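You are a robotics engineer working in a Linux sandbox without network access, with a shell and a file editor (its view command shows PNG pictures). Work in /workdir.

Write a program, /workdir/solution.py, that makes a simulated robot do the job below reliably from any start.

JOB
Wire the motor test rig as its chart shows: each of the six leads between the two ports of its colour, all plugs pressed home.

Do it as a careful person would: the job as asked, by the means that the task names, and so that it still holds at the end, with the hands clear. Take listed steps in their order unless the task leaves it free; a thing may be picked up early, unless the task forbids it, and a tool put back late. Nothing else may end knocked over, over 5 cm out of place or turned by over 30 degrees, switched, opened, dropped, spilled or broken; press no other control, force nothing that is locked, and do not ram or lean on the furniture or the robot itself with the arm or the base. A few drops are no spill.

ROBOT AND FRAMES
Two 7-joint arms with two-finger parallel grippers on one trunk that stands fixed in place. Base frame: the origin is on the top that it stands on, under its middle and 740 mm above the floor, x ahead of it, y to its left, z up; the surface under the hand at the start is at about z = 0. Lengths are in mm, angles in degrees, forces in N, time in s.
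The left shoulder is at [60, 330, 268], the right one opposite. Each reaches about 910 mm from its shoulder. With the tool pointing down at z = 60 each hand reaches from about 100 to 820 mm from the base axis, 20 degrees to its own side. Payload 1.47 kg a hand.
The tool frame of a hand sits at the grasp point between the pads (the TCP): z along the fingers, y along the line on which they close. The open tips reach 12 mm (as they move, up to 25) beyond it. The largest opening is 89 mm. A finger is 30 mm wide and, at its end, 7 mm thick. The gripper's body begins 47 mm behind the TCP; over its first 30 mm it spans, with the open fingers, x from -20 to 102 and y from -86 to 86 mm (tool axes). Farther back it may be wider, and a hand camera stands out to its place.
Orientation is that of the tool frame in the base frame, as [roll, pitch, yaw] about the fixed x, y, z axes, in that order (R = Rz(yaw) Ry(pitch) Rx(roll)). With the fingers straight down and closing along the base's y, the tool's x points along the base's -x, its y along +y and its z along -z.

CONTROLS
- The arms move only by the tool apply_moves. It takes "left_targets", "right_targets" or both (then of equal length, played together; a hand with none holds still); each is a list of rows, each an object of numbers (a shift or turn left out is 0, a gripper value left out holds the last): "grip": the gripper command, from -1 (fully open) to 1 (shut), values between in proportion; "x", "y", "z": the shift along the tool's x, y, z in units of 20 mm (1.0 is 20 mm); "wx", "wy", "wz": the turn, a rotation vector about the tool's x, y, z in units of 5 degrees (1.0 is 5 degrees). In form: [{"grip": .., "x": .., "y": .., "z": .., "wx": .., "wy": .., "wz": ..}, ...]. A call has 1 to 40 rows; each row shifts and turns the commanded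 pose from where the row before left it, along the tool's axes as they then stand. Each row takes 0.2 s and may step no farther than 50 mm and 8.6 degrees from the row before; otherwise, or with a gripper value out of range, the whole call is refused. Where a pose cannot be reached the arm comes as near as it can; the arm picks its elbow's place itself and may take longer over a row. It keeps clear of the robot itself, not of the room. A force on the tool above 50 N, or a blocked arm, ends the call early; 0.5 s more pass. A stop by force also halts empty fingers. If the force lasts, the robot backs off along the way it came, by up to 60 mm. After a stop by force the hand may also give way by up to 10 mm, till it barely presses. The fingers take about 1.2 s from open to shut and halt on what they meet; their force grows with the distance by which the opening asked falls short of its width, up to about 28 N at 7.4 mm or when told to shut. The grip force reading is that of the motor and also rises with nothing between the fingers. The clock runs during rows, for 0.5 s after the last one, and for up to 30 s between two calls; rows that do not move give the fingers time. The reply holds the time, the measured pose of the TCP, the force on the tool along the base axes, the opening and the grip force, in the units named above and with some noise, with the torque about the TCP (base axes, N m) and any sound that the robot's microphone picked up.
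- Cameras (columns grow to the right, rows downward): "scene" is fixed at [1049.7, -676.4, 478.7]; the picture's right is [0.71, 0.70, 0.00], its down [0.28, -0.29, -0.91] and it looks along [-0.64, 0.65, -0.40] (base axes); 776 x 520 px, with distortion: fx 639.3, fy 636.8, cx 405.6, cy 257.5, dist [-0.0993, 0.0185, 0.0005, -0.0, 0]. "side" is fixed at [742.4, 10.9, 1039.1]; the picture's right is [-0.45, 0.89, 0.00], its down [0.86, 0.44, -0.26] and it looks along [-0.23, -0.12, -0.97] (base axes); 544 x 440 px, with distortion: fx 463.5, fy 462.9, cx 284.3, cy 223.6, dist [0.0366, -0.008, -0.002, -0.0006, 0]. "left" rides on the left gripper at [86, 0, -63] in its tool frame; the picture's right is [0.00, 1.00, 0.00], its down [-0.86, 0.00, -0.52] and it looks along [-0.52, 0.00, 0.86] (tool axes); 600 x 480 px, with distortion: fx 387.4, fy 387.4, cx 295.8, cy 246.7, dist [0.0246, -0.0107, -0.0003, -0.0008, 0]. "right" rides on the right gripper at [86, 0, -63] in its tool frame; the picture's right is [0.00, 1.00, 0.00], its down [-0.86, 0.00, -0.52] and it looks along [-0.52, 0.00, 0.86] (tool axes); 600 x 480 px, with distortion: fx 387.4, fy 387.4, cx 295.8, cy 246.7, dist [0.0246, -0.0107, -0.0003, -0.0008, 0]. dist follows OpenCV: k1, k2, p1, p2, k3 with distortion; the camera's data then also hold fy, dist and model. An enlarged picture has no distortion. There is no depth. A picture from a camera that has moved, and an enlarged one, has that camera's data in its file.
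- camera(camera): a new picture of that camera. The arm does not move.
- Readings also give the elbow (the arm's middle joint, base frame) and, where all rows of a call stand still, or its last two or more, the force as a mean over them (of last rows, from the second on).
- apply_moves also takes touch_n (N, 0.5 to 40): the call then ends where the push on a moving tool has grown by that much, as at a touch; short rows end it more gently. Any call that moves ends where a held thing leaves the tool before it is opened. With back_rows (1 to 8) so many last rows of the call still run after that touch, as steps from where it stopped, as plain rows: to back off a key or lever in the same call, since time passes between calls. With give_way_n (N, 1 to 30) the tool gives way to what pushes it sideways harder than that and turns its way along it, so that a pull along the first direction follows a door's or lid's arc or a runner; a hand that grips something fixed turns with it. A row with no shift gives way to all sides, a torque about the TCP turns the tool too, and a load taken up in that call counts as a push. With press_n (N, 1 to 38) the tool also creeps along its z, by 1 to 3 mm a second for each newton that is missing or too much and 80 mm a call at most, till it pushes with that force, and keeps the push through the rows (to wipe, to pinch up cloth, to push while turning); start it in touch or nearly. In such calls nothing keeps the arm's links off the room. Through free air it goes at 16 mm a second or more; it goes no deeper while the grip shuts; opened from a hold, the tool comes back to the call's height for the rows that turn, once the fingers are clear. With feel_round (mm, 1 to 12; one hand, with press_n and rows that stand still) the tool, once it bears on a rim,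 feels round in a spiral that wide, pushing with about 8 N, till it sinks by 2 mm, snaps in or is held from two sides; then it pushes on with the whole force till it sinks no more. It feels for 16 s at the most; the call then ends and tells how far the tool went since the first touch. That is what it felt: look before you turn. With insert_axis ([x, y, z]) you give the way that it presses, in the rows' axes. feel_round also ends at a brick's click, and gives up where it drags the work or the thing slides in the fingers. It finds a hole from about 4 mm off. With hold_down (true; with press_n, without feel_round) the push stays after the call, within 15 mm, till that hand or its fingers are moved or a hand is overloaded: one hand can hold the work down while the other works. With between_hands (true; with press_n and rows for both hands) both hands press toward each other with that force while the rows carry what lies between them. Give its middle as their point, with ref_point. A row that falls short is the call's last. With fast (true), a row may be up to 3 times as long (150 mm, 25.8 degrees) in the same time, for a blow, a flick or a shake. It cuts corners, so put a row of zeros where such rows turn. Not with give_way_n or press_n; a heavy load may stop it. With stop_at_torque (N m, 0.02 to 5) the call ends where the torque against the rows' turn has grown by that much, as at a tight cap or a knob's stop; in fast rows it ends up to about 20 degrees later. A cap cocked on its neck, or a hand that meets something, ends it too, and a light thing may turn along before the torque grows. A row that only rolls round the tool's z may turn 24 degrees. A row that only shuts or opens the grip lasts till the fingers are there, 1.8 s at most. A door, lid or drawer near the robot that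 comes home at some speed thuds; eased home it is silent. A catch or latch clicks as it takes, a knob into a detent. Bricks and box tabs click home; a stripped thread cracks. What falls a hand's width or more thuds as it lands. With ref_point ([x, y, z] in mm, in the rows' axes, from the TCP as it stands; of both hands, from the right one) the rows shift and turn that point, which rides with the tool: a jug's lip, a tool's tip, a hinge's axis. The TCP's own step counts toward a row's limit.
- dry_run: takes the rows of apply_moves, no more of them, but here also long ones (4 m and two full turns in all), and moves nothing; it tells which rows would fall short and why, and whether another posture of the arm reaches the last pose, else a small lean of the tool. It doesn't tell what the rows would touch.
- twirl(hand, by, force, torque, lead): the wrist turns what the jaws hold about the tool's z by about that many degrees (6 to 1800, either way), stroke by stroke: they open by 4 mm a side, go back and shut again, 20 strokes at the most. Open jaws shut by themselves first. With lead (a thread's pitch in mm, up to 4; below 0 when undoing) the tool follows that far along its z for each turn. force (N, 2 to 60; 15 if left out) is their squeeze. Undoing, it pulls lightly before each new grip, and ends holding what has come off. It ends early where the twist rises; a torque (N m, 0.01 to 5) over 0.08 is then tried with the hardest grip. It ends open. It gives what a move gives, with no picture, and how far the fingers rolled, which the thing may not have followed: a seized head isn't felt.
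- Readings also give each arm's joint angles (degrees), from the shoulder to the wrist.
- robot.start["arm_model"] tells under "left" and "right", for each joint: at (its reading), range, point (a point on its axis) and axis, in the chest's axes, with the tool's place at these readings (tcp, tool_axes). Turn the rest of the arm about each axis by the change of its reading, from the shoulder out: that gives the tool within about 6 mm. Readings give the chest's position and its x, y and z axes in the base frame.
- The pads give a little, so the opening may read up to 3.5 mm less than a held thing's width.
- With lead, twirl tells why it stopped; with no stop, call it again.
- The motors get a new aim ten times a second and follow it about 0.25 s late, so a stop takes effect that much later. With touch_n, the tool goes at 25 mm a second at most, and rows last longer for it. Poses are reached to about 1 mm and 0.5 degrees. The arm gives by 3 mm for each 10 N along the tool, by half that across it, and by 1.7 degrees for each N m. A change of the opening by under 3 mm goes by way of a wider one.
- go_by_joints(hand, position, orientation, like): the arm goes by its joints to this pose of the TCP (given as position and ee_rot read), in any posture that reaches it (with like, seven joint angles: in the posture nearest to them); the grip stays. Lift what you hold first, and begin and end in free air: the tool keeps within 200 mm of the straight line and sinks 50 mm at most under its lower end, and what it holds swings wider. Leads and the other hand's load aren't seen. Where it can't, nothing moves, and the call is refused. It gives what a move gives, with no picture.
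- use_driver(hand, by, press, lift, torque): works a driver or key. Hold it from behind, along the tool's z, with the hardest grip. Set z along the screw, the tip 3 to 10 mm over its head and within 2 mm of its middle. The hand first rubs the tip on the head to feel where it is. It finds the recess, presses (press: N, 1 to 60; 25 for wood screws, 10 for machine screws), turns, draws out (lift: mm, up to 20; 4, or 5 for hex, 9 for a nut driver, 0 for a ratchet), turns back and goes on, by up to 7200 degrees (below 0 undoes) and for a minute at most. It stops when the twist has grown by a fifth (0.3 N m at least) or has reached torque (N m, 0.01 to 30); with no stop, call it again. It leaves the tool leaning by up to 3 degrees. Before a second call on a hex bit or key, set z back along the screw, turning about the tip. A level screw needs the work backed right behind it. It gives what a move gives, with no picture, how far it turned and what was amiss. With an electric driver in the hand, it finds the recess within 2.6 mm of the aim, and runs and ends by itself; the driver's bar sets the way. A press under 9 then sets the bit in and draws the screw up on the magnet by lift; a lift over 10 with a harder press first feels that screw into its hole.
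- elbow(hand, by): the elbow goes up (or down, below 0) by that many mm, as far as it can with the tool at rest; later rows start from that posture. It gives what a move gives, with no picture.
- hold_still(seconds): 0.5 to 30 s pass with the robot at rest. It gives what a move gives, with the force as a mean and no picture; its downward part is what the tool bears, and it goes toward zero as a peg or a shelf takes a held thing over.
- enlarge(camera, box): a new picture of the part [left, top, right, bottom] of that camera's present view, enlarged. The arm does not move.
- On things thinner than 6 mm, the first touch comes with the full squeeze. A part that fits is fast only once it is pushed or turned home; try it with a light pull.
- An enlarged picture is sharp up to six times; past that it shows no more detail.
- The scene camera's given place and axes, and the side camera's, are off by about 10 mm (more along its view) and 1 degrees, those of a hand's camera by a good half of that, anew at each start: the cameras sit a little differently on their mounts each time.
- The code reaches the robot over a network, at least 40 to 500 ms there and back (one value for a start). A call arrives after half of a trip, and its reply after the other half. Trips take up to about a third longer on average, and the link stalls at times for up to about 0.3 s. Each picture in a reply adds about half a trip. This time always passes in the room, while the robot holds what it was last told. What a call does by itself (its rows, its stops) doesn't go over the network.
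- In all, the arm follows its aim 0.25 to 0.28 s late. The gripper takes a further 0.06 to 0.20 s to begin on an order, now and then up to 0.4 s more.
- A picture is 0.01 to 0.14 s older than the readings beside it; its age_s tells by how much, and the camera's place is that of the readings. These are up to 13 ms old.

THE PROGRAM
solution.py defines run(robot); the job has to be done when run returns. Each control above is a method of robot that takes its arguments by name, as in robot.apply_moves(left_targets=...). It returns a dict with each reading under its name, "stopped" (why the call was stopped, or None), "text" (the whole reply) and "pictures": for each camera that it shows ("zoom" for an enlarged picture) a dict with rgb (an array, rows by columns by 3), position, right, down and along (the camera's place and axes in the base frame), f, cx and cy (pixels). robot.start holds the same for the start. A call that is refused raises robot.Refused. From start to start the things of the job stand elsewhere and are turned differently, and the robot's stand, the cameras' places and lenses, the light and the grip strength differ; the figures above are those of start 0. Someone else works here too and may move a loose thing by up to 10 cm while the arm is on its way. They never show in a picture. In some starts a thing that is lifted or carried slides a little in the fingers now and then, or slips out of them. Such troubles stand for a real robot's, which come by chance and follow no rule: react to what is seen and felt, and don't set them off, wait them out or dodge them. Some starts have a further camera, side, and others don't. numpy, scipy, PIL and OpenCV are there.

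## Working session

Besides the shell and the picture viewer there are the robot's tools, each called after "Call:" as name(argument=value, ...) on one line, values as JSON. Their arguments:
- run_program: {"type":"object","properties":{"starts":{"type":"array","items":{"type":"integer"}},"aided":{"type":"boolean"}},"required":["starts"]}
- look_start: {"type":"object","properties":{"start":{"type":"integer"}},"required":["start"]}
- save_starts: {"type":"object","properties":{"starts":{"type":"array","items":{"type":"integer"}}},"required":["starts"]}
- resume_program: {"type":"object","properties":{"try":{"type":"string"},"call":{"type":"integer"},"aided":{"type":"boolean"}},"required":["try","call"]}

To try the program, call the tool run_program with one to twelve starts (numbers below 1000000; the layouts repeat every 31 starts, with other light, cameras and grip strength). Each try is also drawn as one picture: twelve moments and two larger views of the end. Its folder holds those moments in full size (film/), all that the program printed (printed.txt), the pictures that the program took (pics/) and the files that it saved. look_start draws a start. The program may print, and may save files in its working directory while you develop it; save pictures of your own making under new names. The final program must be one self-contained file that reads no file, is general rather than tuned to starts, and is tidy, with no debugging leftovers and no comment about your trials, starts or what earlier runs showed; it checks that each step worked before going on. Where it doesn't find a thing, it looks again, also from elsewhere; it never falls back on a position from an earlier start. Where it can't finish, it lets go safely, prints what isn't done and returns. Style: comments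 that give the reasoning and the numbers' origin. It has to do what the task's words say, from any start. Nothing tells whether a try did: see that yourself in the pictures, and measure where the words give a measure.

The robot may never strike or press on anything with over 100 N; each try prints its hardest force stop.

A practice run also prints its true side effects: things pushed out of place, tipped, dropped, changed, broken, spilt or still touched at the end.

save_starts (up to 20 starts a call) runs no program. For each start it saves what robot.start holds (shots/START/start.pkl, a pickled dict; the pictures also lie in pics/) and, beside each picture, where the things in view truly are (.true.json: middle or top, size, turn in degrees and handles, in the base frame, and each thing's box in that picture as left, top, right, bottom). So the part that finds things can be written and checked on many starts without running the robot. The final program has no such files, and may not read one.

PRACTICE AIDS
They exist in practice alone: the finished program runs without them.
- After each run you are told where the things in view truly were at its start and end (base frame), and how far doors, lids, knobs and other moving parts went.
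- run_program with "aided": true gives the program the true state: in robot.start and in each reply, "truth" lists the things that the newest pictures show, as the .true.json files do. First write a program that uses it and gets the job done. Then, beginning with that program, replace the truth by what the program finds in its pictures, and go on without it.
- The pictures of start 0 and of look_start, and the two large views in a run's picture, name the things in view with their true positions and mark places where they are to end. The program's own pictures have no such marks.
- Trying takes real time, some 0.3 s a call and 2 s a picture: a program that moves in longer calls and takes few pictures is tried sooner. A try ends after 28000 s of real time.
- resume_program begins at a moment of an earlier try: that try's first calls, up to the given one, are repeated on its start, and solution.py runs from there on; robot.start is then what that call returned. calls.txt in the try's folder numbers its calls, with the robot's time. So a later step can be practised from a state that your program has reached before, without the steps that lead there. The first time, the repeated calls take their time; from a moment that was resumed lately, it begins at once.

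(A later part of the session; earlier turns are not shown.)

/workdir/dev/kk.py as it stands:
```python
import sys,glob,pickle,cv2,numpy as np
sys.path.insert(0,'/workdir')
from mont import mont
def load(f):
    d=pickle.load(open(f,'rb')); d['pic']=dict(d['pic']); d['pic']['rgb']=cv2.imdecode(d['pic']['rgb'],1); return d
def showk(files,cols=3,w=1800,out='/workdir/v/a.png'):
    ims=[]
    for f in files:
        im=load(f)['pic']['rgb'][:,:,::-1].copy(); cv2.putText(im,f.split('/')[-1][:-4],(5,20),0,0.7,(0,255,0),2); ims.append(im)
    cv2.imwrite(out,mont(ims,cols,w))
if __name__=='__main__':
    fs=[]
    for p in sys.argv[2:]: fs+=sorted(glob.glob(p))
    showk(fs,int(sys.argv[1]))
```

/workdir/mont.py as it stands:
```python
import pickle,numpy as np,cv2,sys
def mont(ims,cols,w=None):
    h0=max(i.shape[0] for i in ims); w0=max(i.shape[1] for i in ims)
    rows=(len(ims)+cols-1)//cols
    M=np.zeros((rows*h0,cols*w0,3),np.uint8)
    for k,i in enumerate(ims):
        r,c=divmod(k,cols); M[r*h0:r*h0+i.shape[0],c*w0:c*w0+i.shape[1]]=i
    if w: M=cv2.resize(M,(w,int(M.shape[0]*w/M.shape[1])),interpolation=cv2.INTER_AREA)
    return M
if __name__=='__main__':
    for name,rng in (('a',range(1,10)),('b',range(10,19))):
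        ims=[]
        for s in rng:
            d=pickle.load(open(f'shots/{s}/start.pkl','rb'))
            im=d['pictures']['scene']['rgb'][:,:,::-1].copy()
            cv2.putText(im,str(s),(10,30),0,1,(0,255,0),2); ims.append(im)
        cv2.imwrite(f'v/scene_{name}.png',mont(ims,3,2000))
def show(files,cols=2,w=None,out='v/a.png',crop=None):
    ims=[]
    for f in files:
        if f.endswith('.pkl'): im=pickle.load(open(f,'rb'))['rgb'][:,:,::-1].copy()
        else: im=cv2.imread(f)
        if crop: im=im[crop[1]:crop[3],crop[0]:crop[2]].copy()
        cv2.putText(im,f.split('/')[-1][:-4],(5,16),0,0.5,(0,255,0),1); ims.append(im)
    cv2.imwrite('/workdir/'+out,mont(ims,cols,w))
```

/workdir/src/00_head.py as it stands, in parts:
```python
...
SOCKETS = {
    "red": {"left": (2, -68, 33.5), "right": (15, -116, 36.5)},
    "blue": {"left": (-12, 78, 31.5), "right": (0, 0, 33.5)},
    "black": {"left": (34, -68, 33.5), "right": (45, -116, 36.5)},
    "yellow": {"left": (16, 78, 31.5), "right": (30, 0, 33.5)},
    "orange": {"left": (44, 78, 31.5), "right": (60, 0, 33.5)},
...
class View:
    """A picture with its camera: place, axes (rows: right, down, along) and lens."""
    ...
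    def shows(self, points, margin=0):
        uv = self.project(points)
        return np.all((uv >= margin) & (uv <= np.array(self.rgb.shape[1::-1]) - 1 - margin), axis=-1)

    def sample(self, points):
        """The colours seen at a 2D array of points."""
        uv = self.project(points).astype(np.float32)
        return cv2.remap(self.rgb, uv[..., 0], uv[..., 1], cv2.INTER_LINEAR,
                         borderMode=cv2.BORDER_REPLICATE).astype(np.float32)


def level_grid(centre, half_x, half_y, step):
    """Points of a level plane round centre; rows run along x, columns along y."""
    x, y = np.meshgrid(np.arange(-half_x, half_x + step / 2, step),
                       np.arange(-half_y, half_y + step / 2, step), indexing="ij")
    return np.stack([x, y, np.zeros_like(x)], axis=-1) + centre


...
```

Call:
run_program(starts=[11,15,20,23,24,25,8,4,16,18,9,29], aided=true)

```text
start 11: the program ran to its end; ended at 33 s after 19 calls; force stops 0; side effects: none; picture: runs/009_start11/film.png
truly, at the start (base frame, mm): red lead middle [338.0, -264.0, 3.0]; red plug middle [449.0, -266.0, 6.0], turned -91.0 degrees; red plug middle [228.0, -261.0, 6.0], turned 89.0 degrees; black lead middle [365.0, -344.0, 3.0]; black plug middle [475.0, -342.0, 6.0], turned -89.0 degrees; black plug middle [254.0, -347.0, 6.0], turned 91.0 degrees; blue lead middle [305.0, 260.0, 3.0]; blue plug middle [415.0, 250.0, 6.0], turned -95.0 degrees; yellow lead middle [315.0, 348.0, 3.0]; yellow plug middle [424.0, 330.0, 6.0], turned -99.0 degrees; yellow plug middle [206.0, 366.0, 6.0], turned 81.0 degrees; orange lead middle [373.0, 310.0, 3.0]; orange plug middle [482.0, 327.0, 6.0], turned -81.0 degrees; orange plug middle [264.0, 293.0,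 6.0], turned 99.0 degrees; sensor lead middle [385.0, -304.0, 3.0]; white plug middle [492.0, -309.0, 5.0], turned -93.0 degrees
truly, at the end (base frame, mm): red lead middle [338.0, -264.0, 3.0]; red plug middle [449.0, -266.0, 6.0], turned -91.0 degrees; red plug middle [228.0, -261.0, 6.0], turned 89.0 degrees; black lead middle [365.0, -344.0, 3.0]; black plug middle [475.0, -342.0, 6.0], turned -89.0 degrees; black plug middle [254.0, -347.0, 6.0], turned 91.0 degrees; blue lead middle [305.0, 260.0, 3.0]; blue plug middle [415.0, 250.0, 6.0], turned -95.0 degrees; yellow lead middle [315.0, 348.0, 3.0]; yellow plug middle [424.0, 330.0, 6.0], turned -99.0 degrees; yellow plug middle [206.0, 366.0, 6.0], turned 81.0 degrees; orange lead middle [373.0, 310.0, 3.0]; orange plug middle [482.0, 327.0, 6.0], turned -81.0 degrees; orange plug middle [264.0, 293.0, 6.0], turned 99.0 degrees; sensor lead middle [385.0, -304.0, 3.0]; white plug middle [492.0, -309.0, 5.0], turned -93.0 degrees
RIG [398.08  29.03  -0.19] {'left': array([-1.71, -1.27,  7.65,  0.13,  0.11,  0.21, -0.4 ]), 'right': array([-1.16, -1.27,  5.26,  0.5 , -0.27,  0.21,  1.11])} 23.3

start 15: the program crashed; ended at 8 s after 4 calls; force stops 0; side effects: none; picture: runs/009_start15/film.png
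truly, at the start (base frame, mm): red lead middle [325.0, -304.0, 3.0]; red plug middle [435.0, -299.0, 6.0], turned -88.0 degrees; red plug middle [215.0, -308.0, 6.0], turned 92.0 degrees; black lead middle [368.0, -403.0, 3.0]; black plug middle [479.0, -403.0, 6.0], turned -90.0 degrees; black plug middle [257.0, -403.0, 6.0], turned 90.0 degrees; blue lead middle [306.0, 218.0, 3.0]; blue plug middle [416.0, 222.0, 6.0], turned -88.0 degrees; blue plug middle [196.0, 214.0, 6.0], turned 92.0 degrees; yellow lead middle [388.0, 255.0, 4.0]; yellow plug middle [487.0, 204.0, 6.0], turned -115.0 degrees; yellow plug middle [287.0, 298.0, 6.0], turned 65.0 degrees; orange lead middle [374.0, 253.0, 3.0]; orange plug middle [484.0, 247.0, 6.0], turned -93.0 degrees; orange plug middle [263.0, 258.0, 6.0], turned 87.0 degrees; sensor lead middle [315.0, -355.0, 3.0]
truly, at the end (base frame, mm): red lead middle [325.0, -304.0, 3.0]; red plug middle [435.0, -299.0, 6.0], turned -88.0 degrees; red plug middle [215.0, -308.0, 6.0], turned 92.0 degrees; black lead middle [368.0, -403.0, 3.0]; black plug middle [479.0, -403.0, 6.0], turned -90.0 degrees; black plug middle [257.0, -403.0, 6.0], turned 90.0 degrees; blue lead middle [306.0, 218.0, 3.0]; blue plug middle [416.0, 222.0, 6.0], turned -88.0 degrees; blue plug middle [196.0, 214.0, 6.0], turned 92.0 degrees; yellow lead middle [388.0, 255.0, 4.0]; yellow plug middle [487.0, 204.0, 6.0], turned -115.0 degrees; yellow plug middle [287.0, 298.0, 6.0], turned 65.0 degrees; orange lead middle [374.0, 253.0, 3.0]; orange plug middle [484.0, 247.0, 6.0], turned -93.0 degrees; orange plug middle [263.0, 258.0, 6.0], turned 87.0 degrees; sensor lead middle [315.0, -355.0, 3.0]
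   # 4 7.4 apply_moves None stopped in row 12 (right hand): the arm was blocked (upper arm on something outside); the commanded pose is no
Traceback (most recent call last):
  File "solution.py", line 661, in run
    H=Hands(Spy(robot)); rig=survey(H); print('RIG',rig,H.errors,H.robot.t)
                             ~~~~~~^^^
  File "solution.py", line 619, in survey
    hands.go({hand: (apart[hand], attitude(10 * SIDE[hand])) for hand in HANDS})
    ~~~~~~~~^^^^^^^^^^^^^^^^^^^^^^^^^^^^^^^^^^^^^^^^^^^^^^^^^^^^^^^^^^^^^^^^^^^^
  File "solution.py", line 526, in go
    raise Setback(stopped or "a pose was out of reach")
<run_path>.Setback: stopped in row 12 (right hand): the arm was blocked (upper arm on something outside); the commanded pose is now the measured one

start 20: the program ran to its end; ended at 28 s after 19 calls; force stops 0; side effects: none; picture: runs/009_start20/film.png
truly, at the start (base frame, mm): red lead middle [436.0, -325.0, 9.0]; red plug middle [546.0, -331.0, 6.0], turned -92.0 degrees; red plug middle [325.0, -322.0, 6.0], turned 88.0 degrees; black lead middle [413.0, -392.0, 3.0]; black plug middle [524.0, -389.0, 6.0], turned -88.0 degrees; black plug middle [303.0, -396.0, 6.0], turned 92.0 degrees; blue lead middle [427.0, 219.0, 3.0]; blue plug middle [537.0, 219.0, 6.0], turned -90.0 degrees; blue plug middle [316.0, 218.0, 6.0], turned 90.0 degrees; yellow lead middle [369.0, 295.0, 5.0]; yellow plug middle [478.0, 310.0, 7.0], turned -80.0 degrees; yellow plug middle [259.0, 285.0, 6.0], turned 94.0 degrees; orange lead middle [436.0, 283.0, 6.0]; orange plug middle [546.0, 297.0, 7.0], turned -84.0 degrees; orange plug middle [328.0, 263.0, 7.0], turned 102.0 degrees; sensor lead middle [380.0, -345.0, 3.0]
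truly, at the end (base frame, mm): red lead middle [436.0, -325.0, 9.0]; red plug middle [546.0, -331.0, 6.0], turned -92.0 degrees; red plug middle [325.0, -322.0, 6.0], turned 88.0 degrees; black lead middle [413.0, -392.0, 3.0]; black plug middle [524.0, -389.0, 6.0], turned -88.0 degrees; black plug middle [303.0, -396.0, 6.0], turned 92.0 degrees; blue lead middle [427.0, 219.0, 3.0]; blue plug middle [537.0, 219.0, 6.0], turned -90.0 degrees; blue plug middle [316.0, 218.0, 6.0], turned 90.0 degrees; yellow lead middle [369.0, 295.0, 5.0]; yellow plug middle [478.0, 310.0, 7.0], turned -80.0 degrees; yellow plug middle [259.0, 285.0, 6.0], turned 94.0 degrees; orange lead middle [436.0, 283.0, 6.0]; orange plug middle [546.0, 297.0, 7.0], turned -84.0 degrees; orange plug middle [328.0, 263.0, 7.0], turned 102.0 degrees; sensor lead middle [380.0, -345.0, 3.0]
RIG [448.08 -21.44   0.17] {'left': array([ 6.33,  1.74,  1.1 ,  0.33,  0.45, -0.55,  0.  ]), 'right': array([-1.12,  0.33, -0.69,  0.2 , -0.27,  0.23,  0.35])} 20.9

start 23: the program ran to its end; ended at 28 s after 19 calls; force stops 0; side effects: none; picture: runs/009_start23/film.png
truly, at the start (base frame, mm): red lead middle [371.0, -245.0, 3.0]; red plug middle [481.0, -253.0, 6.0], turned -94.0 degrees; red plug middle [261.0, -238.0, 6.0], turned 86.0 degrees; black lead middle [308.0, -271.0, 4.0]; black plug middle [414.0, -240.0, 6.0], turned -73.0 degrees; black plug middle [202.0, -303.0, 6.0], turned 107.0 degrees; blue lead middle [372.0, 249.0, 3.0]; blue plug middle [482.0, 237.0, 6.0], turned -96.0 degrees; blue plug middle [262.0, 261.0, 6.0], turned 84.0 degrees; yellow lead middle [335.0, 334.0, 5.0]; yellow plug middle [444.0, 336.0, 7.0], turned -88.0 degrees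; yellow plug middle [225.0, 332.0, 6.0], turned 92.0 degrees; orange lead middle [391.0, 312.0, 5.0]; orange plug middle [501.0, 308.0, 6.0], turned -93.0 degrees; orange plug middle [281.0, 318.0, 7.0], turned 86.0 degrees; sensor lead middle [407.0, -295.0, 3.0]
truly, at the end (base frame, mm): red lead middle [371.0, -245.0, 3.0]; red plug middle [481.0, -253.0, 6.0], turned -94.0 degrees; red plug middle [261.0, -238.0, 6.0], turned 86.0 degrees; black lead middle [308.0, -271.0, 4.0]; black plug middle [414.0, -240.0, 6.0], turned -73.0 degrees; black plug middle [202.0, -303.0, 6.0], turned 107.0 degrees; blue lead middle [372.0, 249.0, 3.0]; blue plug middle [482.0, 237.0, 6.0], turned -96.0 degrees; blue plug middle [262.0, 261.0, 6.0], turned 84.0 degrees; yellow lead middle [335.0, 334.0, 5.0]; yellow plug middle [444.0, 336.0, 7.0], turned -88.0 degrees; yellow plug middle [225.0, 332.0, 6.0], turned 92.0 degrees; orange lead middle [391.0, 312.0, 5.0]; orange plug middle [501.0, 308.0, 6.0], turned -93.0 degrees; orange plug middle [281.0, 318.0, 7.0], turned 86.0 degrees; sensor lead middle [407.0, -295.0, 3.0]
RIG [397.31  28.44   0.51] {'left': array([ 2.98, -0.81,  3.38,  0.19, -0.55,  0.11,  0.3 ]), 'right': array([ 7.32,  2.55, -2.81,  0.38, -0.33,  0.69,  0.78])} 20.8

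start 24: the program ran to its end; ended at 32 s after 19 calls; force stops 0; side effects: none; picture: runs/009_start24/film.png
truly, at the start (base frame, mm): red lead middle [358.0, -328.0, 5.0]; red plug middle [468.0, -330.0, 6.0], turned -90.0 degrees; red plug middle [248.0, -324.0, 6.0], turned 89.0 degrees; black lead middle [323.0, -400.0, 3.0]; black plug middle [433.0, -393.0, 6.0], turned -87.0 degrees; black plug middle [213.0, -407.0, 6.0], turned 93.0 degrees; blue lead middle [399.0, 178.0, 9.0]; blue plug middle [510.0, 189.0, 6.0], turned -84.0 degrees; blue plug middle [290.0, 165.0, 6.0], turned 96.0 degrees; yellow lead middle [258.0, 197.0, 3.0]; yellow plug middle [367.0, 176.0, 6.0], turned -101.0 degrees; yellow plug middle [150.0, 217.0, 6.0], turned 79.0 degrees; orange lead middle [390.0, 227.0, 3.0]; orange plug middle [500.0, 228.0, 6.0], turned -89.0 degrees; orange plug middle [279.0, 226.0, 6.0], turned 91.0 degrees; sensor lead middle [411.0, -320.0, 3.0]
truly, at the end (base frame, mm): red lead middle [358.0, -328.0, 5.0]; red plug middle [468.0, -330.0, 6.0], turned -90.0 degrees; red plug middle [248.0, -324.0, 6.0], turned 89.0 degrees; black lead middle [323.0, -400.0, 3.0]; black plug middle [433.0, -393.0, 6.0], turned -87.0 degrees; black plug middle [213.0, -407.0, 6.0], turned 93.0 degrees; blue lead middle [399.0, 178.0, 9.0]; blue plug middle [510.0, 189.0, 6.0], turned -84.0 degrees; blue plug middle [290.0, 165.0, 6.0], turned 96.0 degrees; yellow lead middle [258.0, 197.0, 3.0]; yellow plug middle [367.0, 176.0, 6.0], turned -101.0 degrees; yellow plug middle [150.0, 217.0, 6.0], turned 79.0 degrees; orange lead middle [390.0, 227.0, 3.0]; orange plug middle [500.0, 228.0, 6.0], turned -89.0 degrees; orange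 plug middle [279.0, 226.0, 6.0], turned 91.0 degrees; sensor lead middle [411.0, -320.0, 3.0]
RIG [397.43 -21.44   0.41] {'left': array([-1.33, -5.98,  5.43, -0.22, -0.83,  0.34,  0.49]), 'right': array([-4.38, -7.14,  2.61, -0.23,  0.54,  0.03,  0.55])} 23.2

start 25: the program ran to its end; ended at 31 s after 19 calls; force stops 0; side effects: none; picture: runs/009_start25/film.png
truly, at the start (base frame, mm): red lead middle [350.0, -331.0, 5.0]; red plug middle [461.0, -335.0, 6.0], turned -93.0 degrees; red plug middle [240.0, -324.0, 6.0], turned 83.0 degrees; black lead middle [354.0, -329.0, 3.0]; black plug middle [455.0, -287.0, 6.0], turned -68.0 degrees; black plug middle [254.0, -374.0, 6.0], turned 115.0 degrees; blue lead middle [371.0, 191.0, 3.0]; blue plug middle [481.0, 188.0, 6.0], turned -92.0 degrees; blue plug middle [261.0, 194.0, 6.0], turned 88.0 degrees; yellow lead middle [320.0, 297.0, 3.0]; yellow plug middle [430.0, 295.0, 6.0], turned -91.0 degrees; yellow plug middle [209.0, 298.0, 6.0], turned 89.0 degrees; orange lead middle [428.0, 215.0, 4.0]; orange plug middle [533.0, 245.0, 6.0], turned -73.0 degrees; orange plug middle [322.0, 183.0, 6.0], turned 109.0 degrees; sensor lead middle [460.0, -349.0, 3.0]
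truly, at the end (base frame, mm): red lead middle [350.0, -331.0, 5.0]; red plug middle [461.0, -335.0, 6.0], turned -93.0 degrees; red plug middle [240.0, -324.0, 6.0], turned 83.0 degrees; black lead middle [354.0, -329.0, 3.0]; black plug middle [455.0, -287.0, 6.0], turned -68.0 degrees; black plug middle [254.0, -374.0, 6.0], turned 115.0 degrees; blue lead middle [371.0, 191.0, 3.0]; blue plug middle [481.0, 188.0, 6.0], turned -92.0 degrees; blue plug middle [261.0, 194.0, 6.0], turned 88.0 degrees; yellow lead middle [320.0, 297.0, 3.0]; yellow plug middle [430.0, 295.0, 6.0], turned -91.0 degrees; yellow plug middle [209.0, 298.0, 6.0], turned 89.0 degrees; orange lead middle [428.0, 215.0, 4.0]; orange plug middle [533.0, 245.0, 6.0], turned -73.0 degrees; orange plug middle [322.0, 183.0, 6.0], turned 109.0 degrees; sensor lead middle [460.0, -349.0, 3.0]
RIG [448.96 -21.09  -0.2 ] {'left': array([-5.28, -0.76, -8.67, -0.1 ,  0.41, -0.46,  0.61]), 'right': array([-6.39, -7.14, -3.79,  0.07, -0.29, -0.48,  2.21])} 22.7

start 8: the program ran to its end; ended at 29 s after 19 calls; force stops 0; side effects: none; picture: runs/009_start8/film.png
truly, at the start (base frame, mm): red lead middle [285.0, -241.0, 8.0]; red plug middle [396.0, -234.0, 6.0], turned -85.0 degrees; red plug middle [176.0, -252.0, 6.0], turned 95.0 degrees; black lead middle [418.0, -353.0, 3.0]; black plug middle [528.0, -353.0, 6.0], turned -90.0 degrees; black plug middle [307.0, -353.0, 6.0], turned 90.0 degrees; blue lead middle [424.0, 258.0, 3.0]; blue plug middle [535.0, 254.0, 6.0], turned -92.0 degrees; blue plug middle [314.0, 262.0, 6.0], turned 88.0 degrees; yellow lead middle [306.0, 303.0, 3.0]; yellow plug middle [403.0, 355.0, 6.0], turned -62.0 degrees;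 yellow plug middle [208.0, 250.0, 6.0], turned 118.0 degrees; orange lead middle [395.0, 288.0, 3.0]; orange plug middle [506.0, 283.0, 6.0], turned -92.0 degrees; orange plug middle [285.0, 292.0, 6.0], turned 88.0 degrees; sensor lead middle [336.0, -276.0, 3.0]
truly, at the end (base frame, mm): red lead middle [285.0, -241.0, 8.0]; red plug middle [396.0, -234.0, 6.0], turned -85.0 degrees; red plug middle [176.0, -252.0, 6.0], turned 95.0 degrees; black lead middle [418.0, -353.0, 3.0]; black plug middle [528.0, -353.0, 6.0], turned -90.0 degrees; black plug middle [307.0, -353.0, 6.0], turned 90.0 degrees; blue lead middle [424.0, 258.0, 3.0]; blue plug middle [535.0, 254.0, 6.0], turned -92.0 degrees; blue plug middle [314.0, 262.0, 6.0], turned 88.0 degrees; yellow lead middle [306.0, 303.0, 3.0]; yellow plug middle [403.0, 355.0, 6.0], turned -62.0 degrees; yellow plug middle [208.0, 250.0, 6.0], turned 118.0 degrees; orange lead middle [395.0, 288.0, 3.0]; orange plug middle [506.0, 283.0, 6.0], turned -92.0 degrees; orange plug middle [285.0, 292.0, 6.0], turned 88.0 degrees; sensor lead middle [336.0, -276.0, 3.0]
RIG [447.98  29.56  -0.24] {'left': array([-3.27,  1.68,  0.37, -0.25,  0.26, -0.09, -0.24]), 'right': array([ 7.39,  0.22, -0.6 ,  0.48, -0.2 , -0.  ,  0.42])} 21.6

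start 4: the program ran to its end; ended at 29 s after 19 calls; force stops 0; side effects: none; picture: runs/009_start4/film.png
truly, at the start (base frame, mm): red lead middle [288.0, -286.0, 3.0]; red plug middle [394.0, -254.0, 6.0], turned -74.0 degrees; red plug middle [182.0, -317.0, 6.0], turned 106.0 degrees; black lead middle [401.0, -348.0, 3.0]; black plug middle [511.0, -346.0, 6.0], turned -88.0 degrees; black plug middle [290.0, -352.0, 6.0], turned 92.0 degrees; blue lead middle [339.0, 259.0, 4.0]; blue plug middle [449.0, 255.0, 6.0], turned -91.0 degrees; blue plug middle [229.0, 264.0, 6.0], turned 88.0 degrees; yellow lead middle [369.0, 346.0, 3.0]; yellow plug middle [480.0, 347.0, 6.0], turned -90.0 degrees; yellow plug middle [259.0, 345.0, 6.0], turned 90.0 degrees; orange lead middle [403.0, 257.0, 3.0]; orange plug middle [510.0, 229.0, 6.0], turned -104.0 degrees; orange plug middle [296.0, 285.0, 6.0], turned 76.0 degrees; sensor lead middle [408.0, -285.0, 3.0]
truly, at the end (base frame, mm): red lead middle [288.0, -286.0, 3.0]; red plug middle [394.0, -254.0, 6.0], turned -74.0 degrees; red plug middle [182.0, -317.0, 6.0], turned 106.0 degrees; black lead middle [401.0, -348.0, 3.0]; black plug middle [511.0, -346.0, 6.0], turned -88.0 degrees; black plug middle [290.0, -352.0, 6.0], turned 92.0 degrees; blue lead middle [339.0, 259.0, 4.0]; blue plug middle [449.0, 255.0, 6.0], turned -91.0 degrees; blue plug middle [229.0, 264.0, 6.0], turned 88.0 degrees; yellow lead middle [369.0, 346.0, 3.0]; yellow plug middle [480.0, 347.0, 6.0], turned -90.0 degrees; yellow plug middle [259.0, 345.0, 6.0], turned 90.0 degrees; orange lead middle [403.0, 257.0, 3.0]; orange plug middle [510.0, 229.0, 6.0], turned -104.0 degrees; orange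 plug middle [296.0, 285.0, 6.0], turned 76.0 degrees; sensor lead middle [408.0, -285.0, 3.0]
RIG [397.89  28.83   0.31] {'left': array([ 3.8 ,  0.16, -5.18,  0.01,  0.23,  0.25, -0.73]), 'right': array([-4.4 , -0.67,  6.35,  0.28,  0.05,  0.73,  0.51])} 21.4

start 16: the program ran to its end; ended at 29 s after 19 calls; force stops 0; side effects: none; picture: runs/009_start16/film.png
truly, at the start (base frame, mm): red lead middle [453.0, -320.0, 3.0]; red plug middle [564.0, -329.0, 6.0], turned -94.0 degrees; red plug middle [343.0, -312.0, 6.0], turned 86.0 degrees; black lead middle [418.0, -403.0, 3.0]; black plug middle [528.0, -403.0, 6.0], turned -90.0 degrees; black plug middle [307.0, -403.0, 6.0], turned 90.0 degrees; blue lead middle [355.0, 222.0, 3.0]; blue plug middle [466.0, 210.0, 6.0], turned -96.0 degrees; blue plug middle [246.0, 234.0, 6.0], turned 84.0 degrees; yellow lead middle [333.0, 269.0, 3.0]; yellow plug middle [444.0, 270.0, 6.0], turned -90.0 degrees; yellow plug middle [222.0, 268.0, 6.0], turned 90.0 degrees; orange lead middle [448.0, 253.0, 5.0]; orange plug middle [558.0, 264.0, 6.0], turned -87.0 degrees; orange plug middle [337.0, 245.0, 7.0], turned 95.0 degrees; sensor lead middle [419.0, -354.0, 3.0]
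truly, at the end (base frame, mm): red lead middle [453.0, -320.0, 3.0]; red plug middle [564.0, -329.0, 6.0], turned -94.0 degrees; red plug middle [343.0, -312.0, 6.0], turned 86.0 degrees; black lead middle [418.0, -403.0, 3.0]; black plug middle [528.0, -403.0, 6.0], turned -90.0 degrees; black plug middle [307.0, -403.0, 6.0], turned 90.0 degrees; blue lead middle [355.0, 222.0, 3.0]; blue plug middle [466.0, 210.0, 6.0], turned -96.0 degrees; blue plug middle [246.0, 234.0, 6.0], turned 84.0 degrees; yellow lead middle [333.0, 269.0, 3.0]; yellow plug middle [444.0, 270.0, 6.0], turned -90.0 degrees; yellow plug middle [222.0, 268.0, 6.0], turned 90.0 degrees; orange lead middle [448.0, 253.0, 5.0]; orange plug middle [558.0, 264.0, 6.0], turned -87.0 degrees; orange plug middle [337.0, 245.0, 7.0], turned 95.0 degrees; sensor lead middle [419.0, -354.0, 3.0]
RIG [447.98 -21.67   0.32] {'left': array([ 3.62, -4.2 , -4.55, -0.03,  0.03,  0.23, -0.76]), 'right': array([-2.59, -4.85,  0.18,  0.52, -0.1 ,  0.47,  0.21])} 22.1

start 18: the program ran to its end; ended at 38 s after 19 calls; force stops 0; side effects: none; picture: runs/009_start18/film.png
truly, at the start (base frame, mm): red lead middle [381.0, -303.0, 3.0]; red plug middle [492.0, -297.0, 6.0], turned -87.0 degrees; red plug middle [271.0, -309.0, 6.0], turned 93.0 degrees; black lead middle [337.0, -389.0, 3.0]; black plug middle [448.0, -389.0, 6.0], turned -90.0 degrees; black plug middle [227.0, -390.0, 6.0], turned 90.0 degrees; blue lead middle [297.0, 192.0, 3.0]; blue plug middle [406.0, 212.0, 6.0], turned -80.0 degrees; yellow lead middle [392.0, 297.0, 3.0]; yellow plug middle [501.0, 284.0, 6.0], turned -97.0 degrees; yellow plug middle [282.0, 311.0, 6.0], turned 83.0 degrees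; orange lead middle [368.0, 249.0, 3.0]; orange plug middle [477.0, 227.0, 6.0], turned -102.0 degrees; orange plug middle [260.0, 271.0, 6.0], turned 78.0 degrees; sensor lead middle [278.0, -328.0, 3.0]; white plug middle [383.0, -345.0, 5.0], turned -100.0 degrees
truly, at the end (base frame, mm): red lead middle [381.0, -303.0, 3.0]; red plug middle [492.0, -297.0, 6.0], turned -87.0 degrees; red plug middle [271.0, -309.0, 6.0], turned 93.0 degrees; black lead middle [337.0, -389.0, 3.0]; black plug middle [448.0, -389.0, 6.0], turned -90.0 degrees; black plug middle [227.0, -390.0, 6.0], turned 90.0 degrees; blue lead middle [297.0, 192.0, 3.0]; blue plug middle [406.0, 212.0, 6.0], turned -80.0 degrees; yellow lead middle [392.0, 297.0, 3.0]; yellow plug middle [501.0, 284.0, 6.0], turned -97.0 degrees; yellow plug middle [282.0, 311.0, 6.0], turned 83.0 degrees; orange lead middle [368.0, 249.0, 3.0]; orange plug middle [477.0, 227.0, 6.0], turned -102.0 degrees; orange plug middle [260.0, 271.0, 6.0], turned 78.0 degrees; sensor lead middle [278.0, -328.0, 3.0]; white plug middle [383.0, -345.0, 5.0], turned -100.0 degrees
RIG [397.82 -21.24   0.32] {'left': array([ 0.04, -4.04, -2.6 , -0.45, -0.02,  0.64, -0.53]), 'right': array([-7.3 , -0.17,  1.72,  0.1 , -0.08,  0.27,  0.2 ])} 26.2

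start 9: the program ran to its end; ended at 31 s after 19 calls; force stops 0; side effects: none; picture: runs/009_start9/film.png
truly, at the start (base frame, mm): red lead middle [355.0, -284.0, 10.0]; red plug middle [466.0, -291.0, 6.0], turned -93.0 degrees; red plug middle [245.0, -278.0, 6.0], turned 87.0 degrees; black lead middle [413.0, -348.0, 3.0]; black plug middle [523.0, -355.0, 6.0], turned -93.0 degrees; black plug middle [302.0, -342.0, 6.0], turned 87.0 degrees; blue lead middle [347.0, 275.0, 8.0]; blue plug middle [458.0, 269.0, 6.0], turned -93.0 degrees; blue plug middle [237.0, 281.0, 6.0], turned 87.0 degrees; yellow lead middle [452.0, 340.0, 3.0]; yellow plug middle [562.0, 333.0, 6.0], turned -94.0 degrees; yellow plug middle [341.0, 346.0, 6.0], turned 86.0 degrees; orange lead middle [439.0, 283.0, 3.0]; orange plug middle [549.0, 261.0, 6.0], turned -97.0 degrees; orange plug middle [330.0, 287.0, 6.0], turned 83.0 degrees; sensor lead middle [422.0, -295.0, 2.0]
truly, at the end (base frame, mm): red lead middle [355.0, -284.0, 10.0]; red plug middle [466.0, -291.0, 6.0], turned -93.0 degrees; red plug middle [245.0, -278.0, 6.0], turned 87.0 degrees; black lead middle [413.0, -348.0, 3.0]; black plug middle [523.0, -355.0, 6.0], turned -93.0 degrees; black plug middle [302.0, -342.0, 6.0], turned 87.0 degrees; blue lead middle [347.0, 275.0, 8.0]; blue plug middle [458.0, 269.0, 6.0], turned -93.0 degrees; blue plug middle [237.0, 281.0, 6.0], turned 87.0 degrees; yellow lead middle [452.0, 340.0, 3.0]; yellow plug middle [562.0, 333.0, 6.0], turned -94.0 degrees; yellow plug middle [341.0, 346.0, 6.0], turned 86.0 degrees; orange lead middle [439.0, 283.0, 3.0]; orange plug middle [549.0, 261.0, 6.0], turned -97.0 degrees; orange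 plug middle [330.0, 287.0, 6.0], turned 83.0 degrees; sensor lead middle [422.0, -295.0, 2.0]
RIG [448.07  29.21   0.31] {'left': array([  4.96,  -1.26, -11.38,  -0.43,  -0.24,  -0.39,   0.24]), 'right': array([-1.5 ,  0.02,  4.17, -0.32, -0.68,  0.85,  0.04])} 23.3

start 29: the program ran to its end; ended at 29 s after 19 calls; force stops 0; side effects: none; picture: runs/009_start29/film.png
truly, at the start (base frame, mm): red lead middle [365.0, -318.0, 3.0]; red plug middle [475.0, -326.0, 6.0], turned -94.0 degrees; red plug middle [255.0, -310.0, 6.0], turned 86.0 degrees; black lead middle [375.0, -394.0, 3.0]; black plug middle [485.0, -397.0, 6.0], turned -92.0 degrees; black plug middle [264.0, -389.0, 6.0], turned 88.0 degrees; blue lead middle [378.0, 204.0, 3.0]; blue plug middle [489.0, 205.0, 6.0], turned -90.0 degrees; blue plug middle [268.0, 204.0, 6.0], turned 90.0 degrees; yellow lead middle [295.0, 269.0, 4.0]; yellow plug middle [396.0, 315.0, 6.0], turned -65.0 degrees; yellow plug middle [193.0, 225.0, 6.0], turned 113.0 degrees; orange lead middle [403.0, 285.0, 3.0]; orange plug middle [511.0, 264.0, 6.0], turned -101.0 degrees; orange plug middle [294.0, 307.0, 6.0], turned 79.0 degrees; sensor lead middle [432.0, -363.0, 3.0]
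truly, at the end (base frame, mm): red lead middle [365.0, -318.0, 3.0]; red plug middle [475.0, -326.0, 6.0], turned -94.0 degrees; red plug middle [255.0, -310.0, 6.0], turned 86.0 degrees; black lead middle [375.0, -394.0, 3.0]; black plug middle [485.0, -397.0, 6.0], turned -92.0 degrees; black plug middle [264.0, -389.0, 6.0], turned 88.0 degrees; blue lead middle [378.0, 204.0, 3.0]; blue plug middle [489.0, 205.0, 6.0], turned -90.0 degrees; blue plug middle [268.0, 204.0, 6.0], turned 90.0 degrees; yellow lead middle [295.0, 269.0, 4.0]; yellow plug middle [396.0, 315.0, 6.0], turned -65.0 degrees; yellow plug middle [193.0, 225.0, 6.0], turned 113.0 degrees; orange lead middle [403.0, 285.0, 3.0]; orange plug middle [511.0, 264.0, 6.0], turned -101.0 degrees; orange plug middle [294.0, 307.0, 6.0], turned 79.0 degrees; sensor lead middle [432.0, -363.0, 3.0]
RIG [448.55 -21.87   0.21] {'left': array([-8.36,  0.58,  0.98,  0.35, -0.1 , -0.26,  1.66]), 'right': array([ 0.6 , -1.03, -2.33,  0.3 ,  0.74,  0.52,  1.79])} 21.4
```

View /workdir/runs/009_start15/film.png

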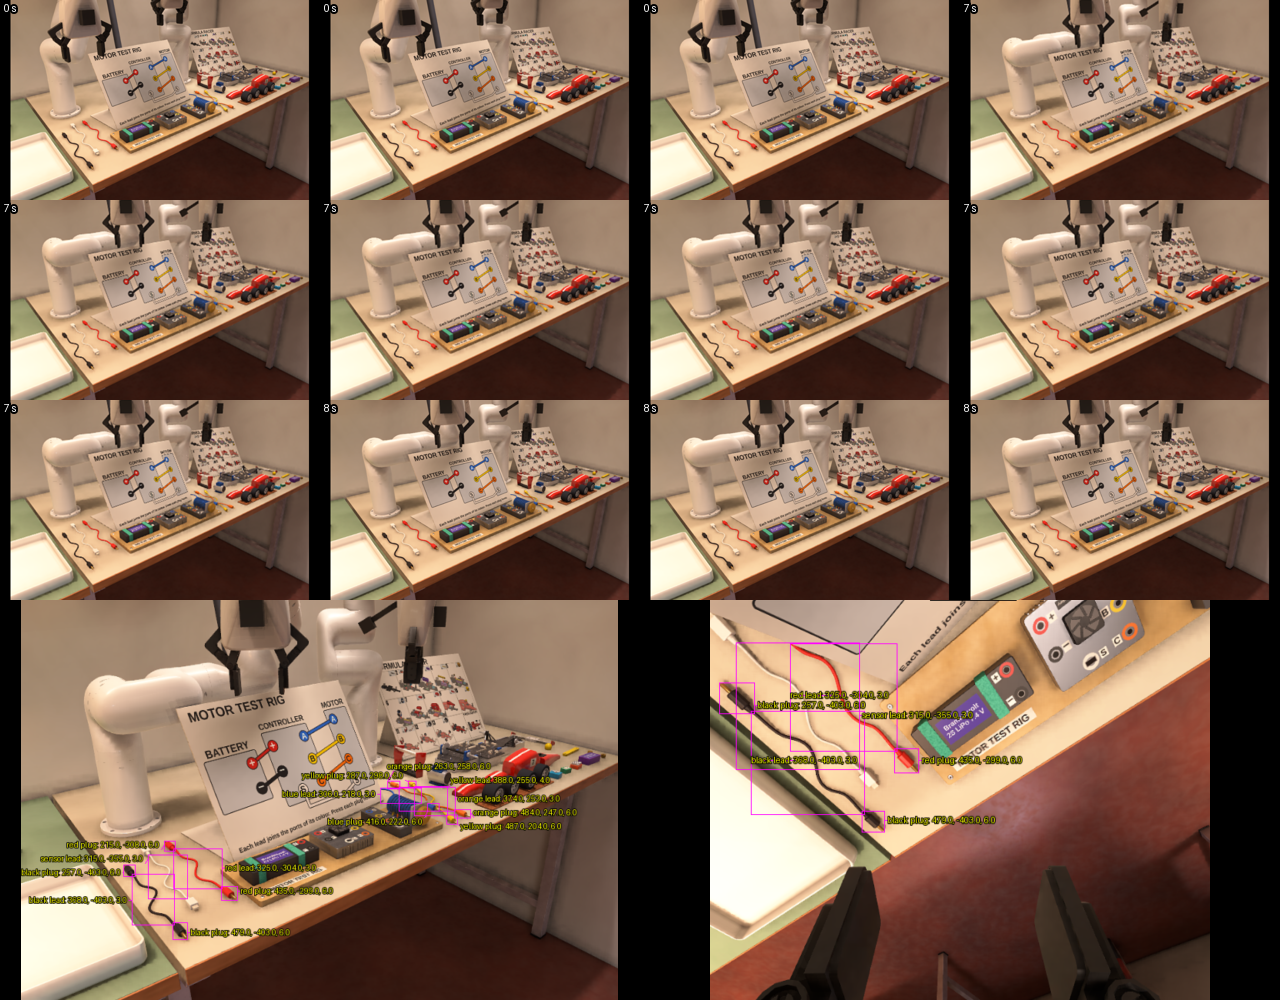

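```bash
cd /workdir; cat runs/009_start15/calls.txt | cut -c1-300; python - <<'E'
import pickle,numpy as np
np.set_printoptions(suppress=True,precision=1,linewidth=200)
for s in range(31):
    d=pickle.load(open(f'/workdir/shots/{s}/start.pkl','rb')); print(s,*[(np.array(d[h+'_position']),np.array(d[h+'_elbow']),np.array(d[h+'_joint angles'])) for h in ('left','right')]) if s%3==0 else 0
print(d['arm_model']['right'])
E
```

```text
1 0.2 s camera
2 0.6 s camera
3 3.5 s apply_moves
4 7.4 s apply_moves
0 (array([386.5,  63.6, 286.1]), array([ 55.3, 327.8, 566.2]), array([  33.4,  -11.1,    5.3,  119.1,    1.1,   71.9, -141.7])) (array([ 367.3, -281.6,  318.8]), array([  27.7, -522.2,  488.3]), array([  70.7,  -49.2,  -40.3,  129.9,  -29.4,   91.3, -139. ]))
3 (array([389.1,  43.3, 336.5]), array([ 63.5, 318.8, 564.1]), array([  32.4,   -8.4,    7.9,  108.1,    1.2,   80.2, -140. ])) (array([ 372.9, -274.2,  342.5]), array([  37.3, -515.6,  499.9]), array([  72.4,  -46.5,  -39.7,  124.9,  -27.7,   93.7, -139.3]))
6 (array([435.9, 155.1, 292.7]), array([ 58.8, 347.4, 564.3]), array([  39.9,  -12.8,  -13.5,  119.4,   -3.1,   73.1, -152.4])) (array([ 370.4, -277.4,  339.2]), array([  33. , -519.8,  497.7]), array([  71.8,  -47.4,  -39.6,  125.9,  -28. ,   93.6, -139.3]))
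9 (array([385.6,  67.5, 329. ]), array([ 53.5, 335.8, 564.6]), array([  40. ,  -11.8,   -1. ,  112.9,   -0.2,   78.9, -141. ])) (array([ 380.7, -263.2,  305.3]), array([  39.8, -514.5,  498.9]), array([  72.7,  -45.4,  -42.5,  130. ,  -28.9,   87.2, -138.5]))
12 (array([450.8, 105.1, 259.4]), array([ 84.1, 314.4, 562.6]), array([  27.1,   -4.7,    2.7,  117. ,    0.2,   67.7, -150.3])) (array([ 413.2, -208.2,  267.3]), array([  71.5, -464.8,  531.6]), array([  79.2,  -33.2,  -49.2,  129.2,  -25.4,   75.5, -138.1]))
15 (array([318.5,  34.4, 369. ]), array([ 29.8, 342.6, 565.3]), array([  39.8,  -16.2,    7.5,  110.3,    2.1,   85.8, -133.2])) (array([ 414. , -351.4,  312.8]), array([  13.9, -201.1,  532.9]), array([-55.9, -34.1,  39.9, 125.6,  21.2,  82.4, 155.8]))
18 (array([388.6,  47.3, 310.8]), array([ 60.5, 320.9, 566.9]), array([  32.5,   -9. ,    7.5,  112.9,    1.2,   76. , -140.3])) (array([ 371.3, -276.7,  303.3]), array([  28.7, -527.3,  490. ]), array([  71.6,  -49. ,  -41.9,  131.9,  -30.4,   88.8, -138.2]))
21 (array([384.4,  74.3, 306.9]), array([ 53. , 340.5, 563.3]), array([  42.7,  -12.9,   -4. ,  117.5,   -0.9,   75.4, -141. ])) (array([ 381.1, -262.5,  305.6]), array([  11.5, -478.7,  523.9]), array([  60.7,  -38.8,  -35.9,  130.6,  -21.8,   83. , -145.9]))
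24 (array([389.6,  39.9, 332.5]), array([ 65.5, 316.7, 563.7]), array([  32.3,   -8. ,    8.4,  108.4,    1.2,   79.5, -139.6])) (array([ 476.5, -324.5,  272. ]), array([  67.9, -450.9,  538.9]), array([  72.4,  -27.6,  -60.6,  120.8,  -24.7,   75. , -158.3]))
27 (array([480.7, 125.1, 274.9]), array([ 98.8, 310.5, 560.3]), array([  21.9,   -1.8,    4.1,  111.3,    0.1,   70.6, -154.1])) (array([ 340.8, -192.6,  353.2]), array([  16. , -458. ,  533.1]), array([  62.9,  -36.5,  -25.2,  124.9,  -14.7,   88.9, -137.5]))
30 (array([453.7,  91.3, 265.7]), array([ 89.8, 310.9, 564.7]), array([  26.9,   -3. ,    4.2,  114.1,    0.2,   68.9, -149. ])) (array([ 441.9, -382.7,  265.6]), array([  34.8, -509.2,  503. ]), array([  67.6,  -42. ,  -58.6,  126.2,  -35.4,   80.9, -156.6]))
{'at': [67.63, -42.01, -58.64, 126.2, -35.39, 80.9, -156.6], 'range': [[-175.0, 175.0], [-116.0, 118.0], [-175.0, 175.0], [-3.0, 181.0], [-175.0, 175.0], [-95.0, 178.0], [-175.0, 175.0]], 'point': [[60.0, -330.0, 0.0], [60.0, -330.0, 0.0], [-14.6, -511.3, 217.7], [34.5, -509.6, 236.0], [371.9, -412.6, 244.4], [371.9, -412.6, 244.4], [441.8, -382.5, 147.4]], 'axis': [[0.0, 0.0, 1.0], [-0.9247, 0.3806, 0.0], [-0.2547, -0.6189, 0.743], [-0.2397, 0.7848, 0.5715], [0.9064, 0.3918, -0.1579], [-0.3969, 0.9179, -0.0006], [0.0006, -0.0004, -1.0]], 'slides': [False, False, False, False, False, False, False], 'tcp': [441.8, -382.6, -2.4], 'tool_axes': [[-1.0, 0.0004, -0.0006], [0.0004, 1.0, -0.0004], [0.0006, -0.0004, -1.0]]}
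```

```bash
cd /workdir; cat >> dev/env.py <<'E'
def nload(f):
    d=pickle.load(open(f,'rb')); v=View.__new__(View); v.__dict__.update(d['view']); v.rgb=cv2.imdecode(v.rgb,1); d['v']=v; return d
def shown(files,cols=4,w=2000,out='/workdir/v/a.png'):
    ims=[]
    for f in files:
        im=nload(f)['v'].rgb[:,:,::-1].copy(); cv2.putText(im,f.split('/')[-2][4:]+' '+f.split('/')[-1][:-4],(5,20),0,0.6,(0,255,0),2); ims.append(im)
    cv2.imwrite(out,mont(ims,cols,w))
E
cat > dev/t_col.py <<'E'
exec(open('/workdir/dev/env.py').read())
rows={}
for run in sorted(glob.glob('runs/009_*')):
    if not os.path.exists(run+'/rig.pkl'): continue
    rig=pickle.load(open(run+'/rig.pkl','rb'))
    for f in sorted(glob.glob(run+'/k*_run_*.pkl')):
        d=nload(f); v=d['v']; bench=np.median(v.rgb.reshape(-1,3),axis=0)
        for col in SOCKETS:
            for t in d['truth']:
                if t['name']==col+' plug' and v.shows(np.array(t['centre']),15):
                    c=np.median(v.sample(level_grid(np.array(t['centre'])+[0,0,4],3,3,1)).reshape(-1,3),axis=0)
                    rows.setdefault(col,[]).append(np.r_[c,bench,np.log((c+8)/(bench+8))])
for col,r in rows.items():
    r=np.array(r); L=r[:,6:]; a=L[:,0]-L[:,1]; b=L[:,1]-L[:,2]
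    print(col,len(r),'rgb',r[:,:3].min(0),r[:,:3].max(0),'bench',r[:,3:6].min(0),r[:,3:6].max(0))
    print('   r-g',np.percentile(a,[0,10,50,90,100]),'g-b',np.percentile(b,[0,10,50,90,100]),'max',np.percentile(L.max(1),[0,10,50,90,100]))
shown([f for s in (15,20,23,24,25,8,9,16) for f in sorted(glob.glob(f'runs/009_start{s}/k*_run_*.pkl'))[::2]][:12])
E
python dev/t_col.py
```

```text
blue 23 rgb [31. 53. 92.] [ 93. 120. 193.] bench [137. 109.  84.] [194. 161. 127.]
   r-g [-0.68 -0.66 -0.6  -0.41 -0.4 ] g-b [-0.8  -0.8  -0.76 -0.66 -0.64] max [0.06 0.09 0.25 0.45 0.5 ]
yellow 25 rgb [140.  97.   3.] [245. 196.  53.] bench [137. 109.  84.] [194. 161. 127.]
   r-g [0.05 0.07 0.1  0.12 0.13] g-b [1.   1.04 1.54 2.03 2.4 ] max [-0.14  0.14  0.2   0.31  0.37]
orange 28 rgb [132.  55.  12.] [255. 137.  78.] bench [137. 109.  84.] [194. 161. 127.]
   r-g [0.42 0.47 0.63 0.67 0.69] g-b [0.23 0.37 0.73 1.03 1.23] max [-0.06  0.12  0.21  0.35  0.41]
red 23 rgb [178.  32.  19.] [255. 101.  81.] bench [164. 130.  99.] [230. 183. 139.]
   r-g [0.66 0.77 1.07 1.32 1.34] g-b [-0.11 -0.09 -0.03  0.09  0.13] max [0.03 0.08 0.13 0.16 0.18]
black 23 rgb [44. 35. 30.] [123. 100.  82.] bench [164. 130.  99.] [230. 183. 139.]
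   r-g [-0.08 -0.05 -0.01 -0.   -0.  ] g-b [-0.17 -0.15 -0.11 -0.09 -0.08] max [-1.11 -1.05 -0.88 -0.48 -0.46]
white 2 rgb [251. 215. 178.] [255. 226. 191.] bench [201. 159. 120.] [226. 174. 133.]
   r-g [-0.13 -0.13 -0.1  -0.08 -0.07] g-b [-0.09 -0.09 -0.09 -0.09 -0.08] max [0.34 0.35 0.36 0.37 0.37]
```

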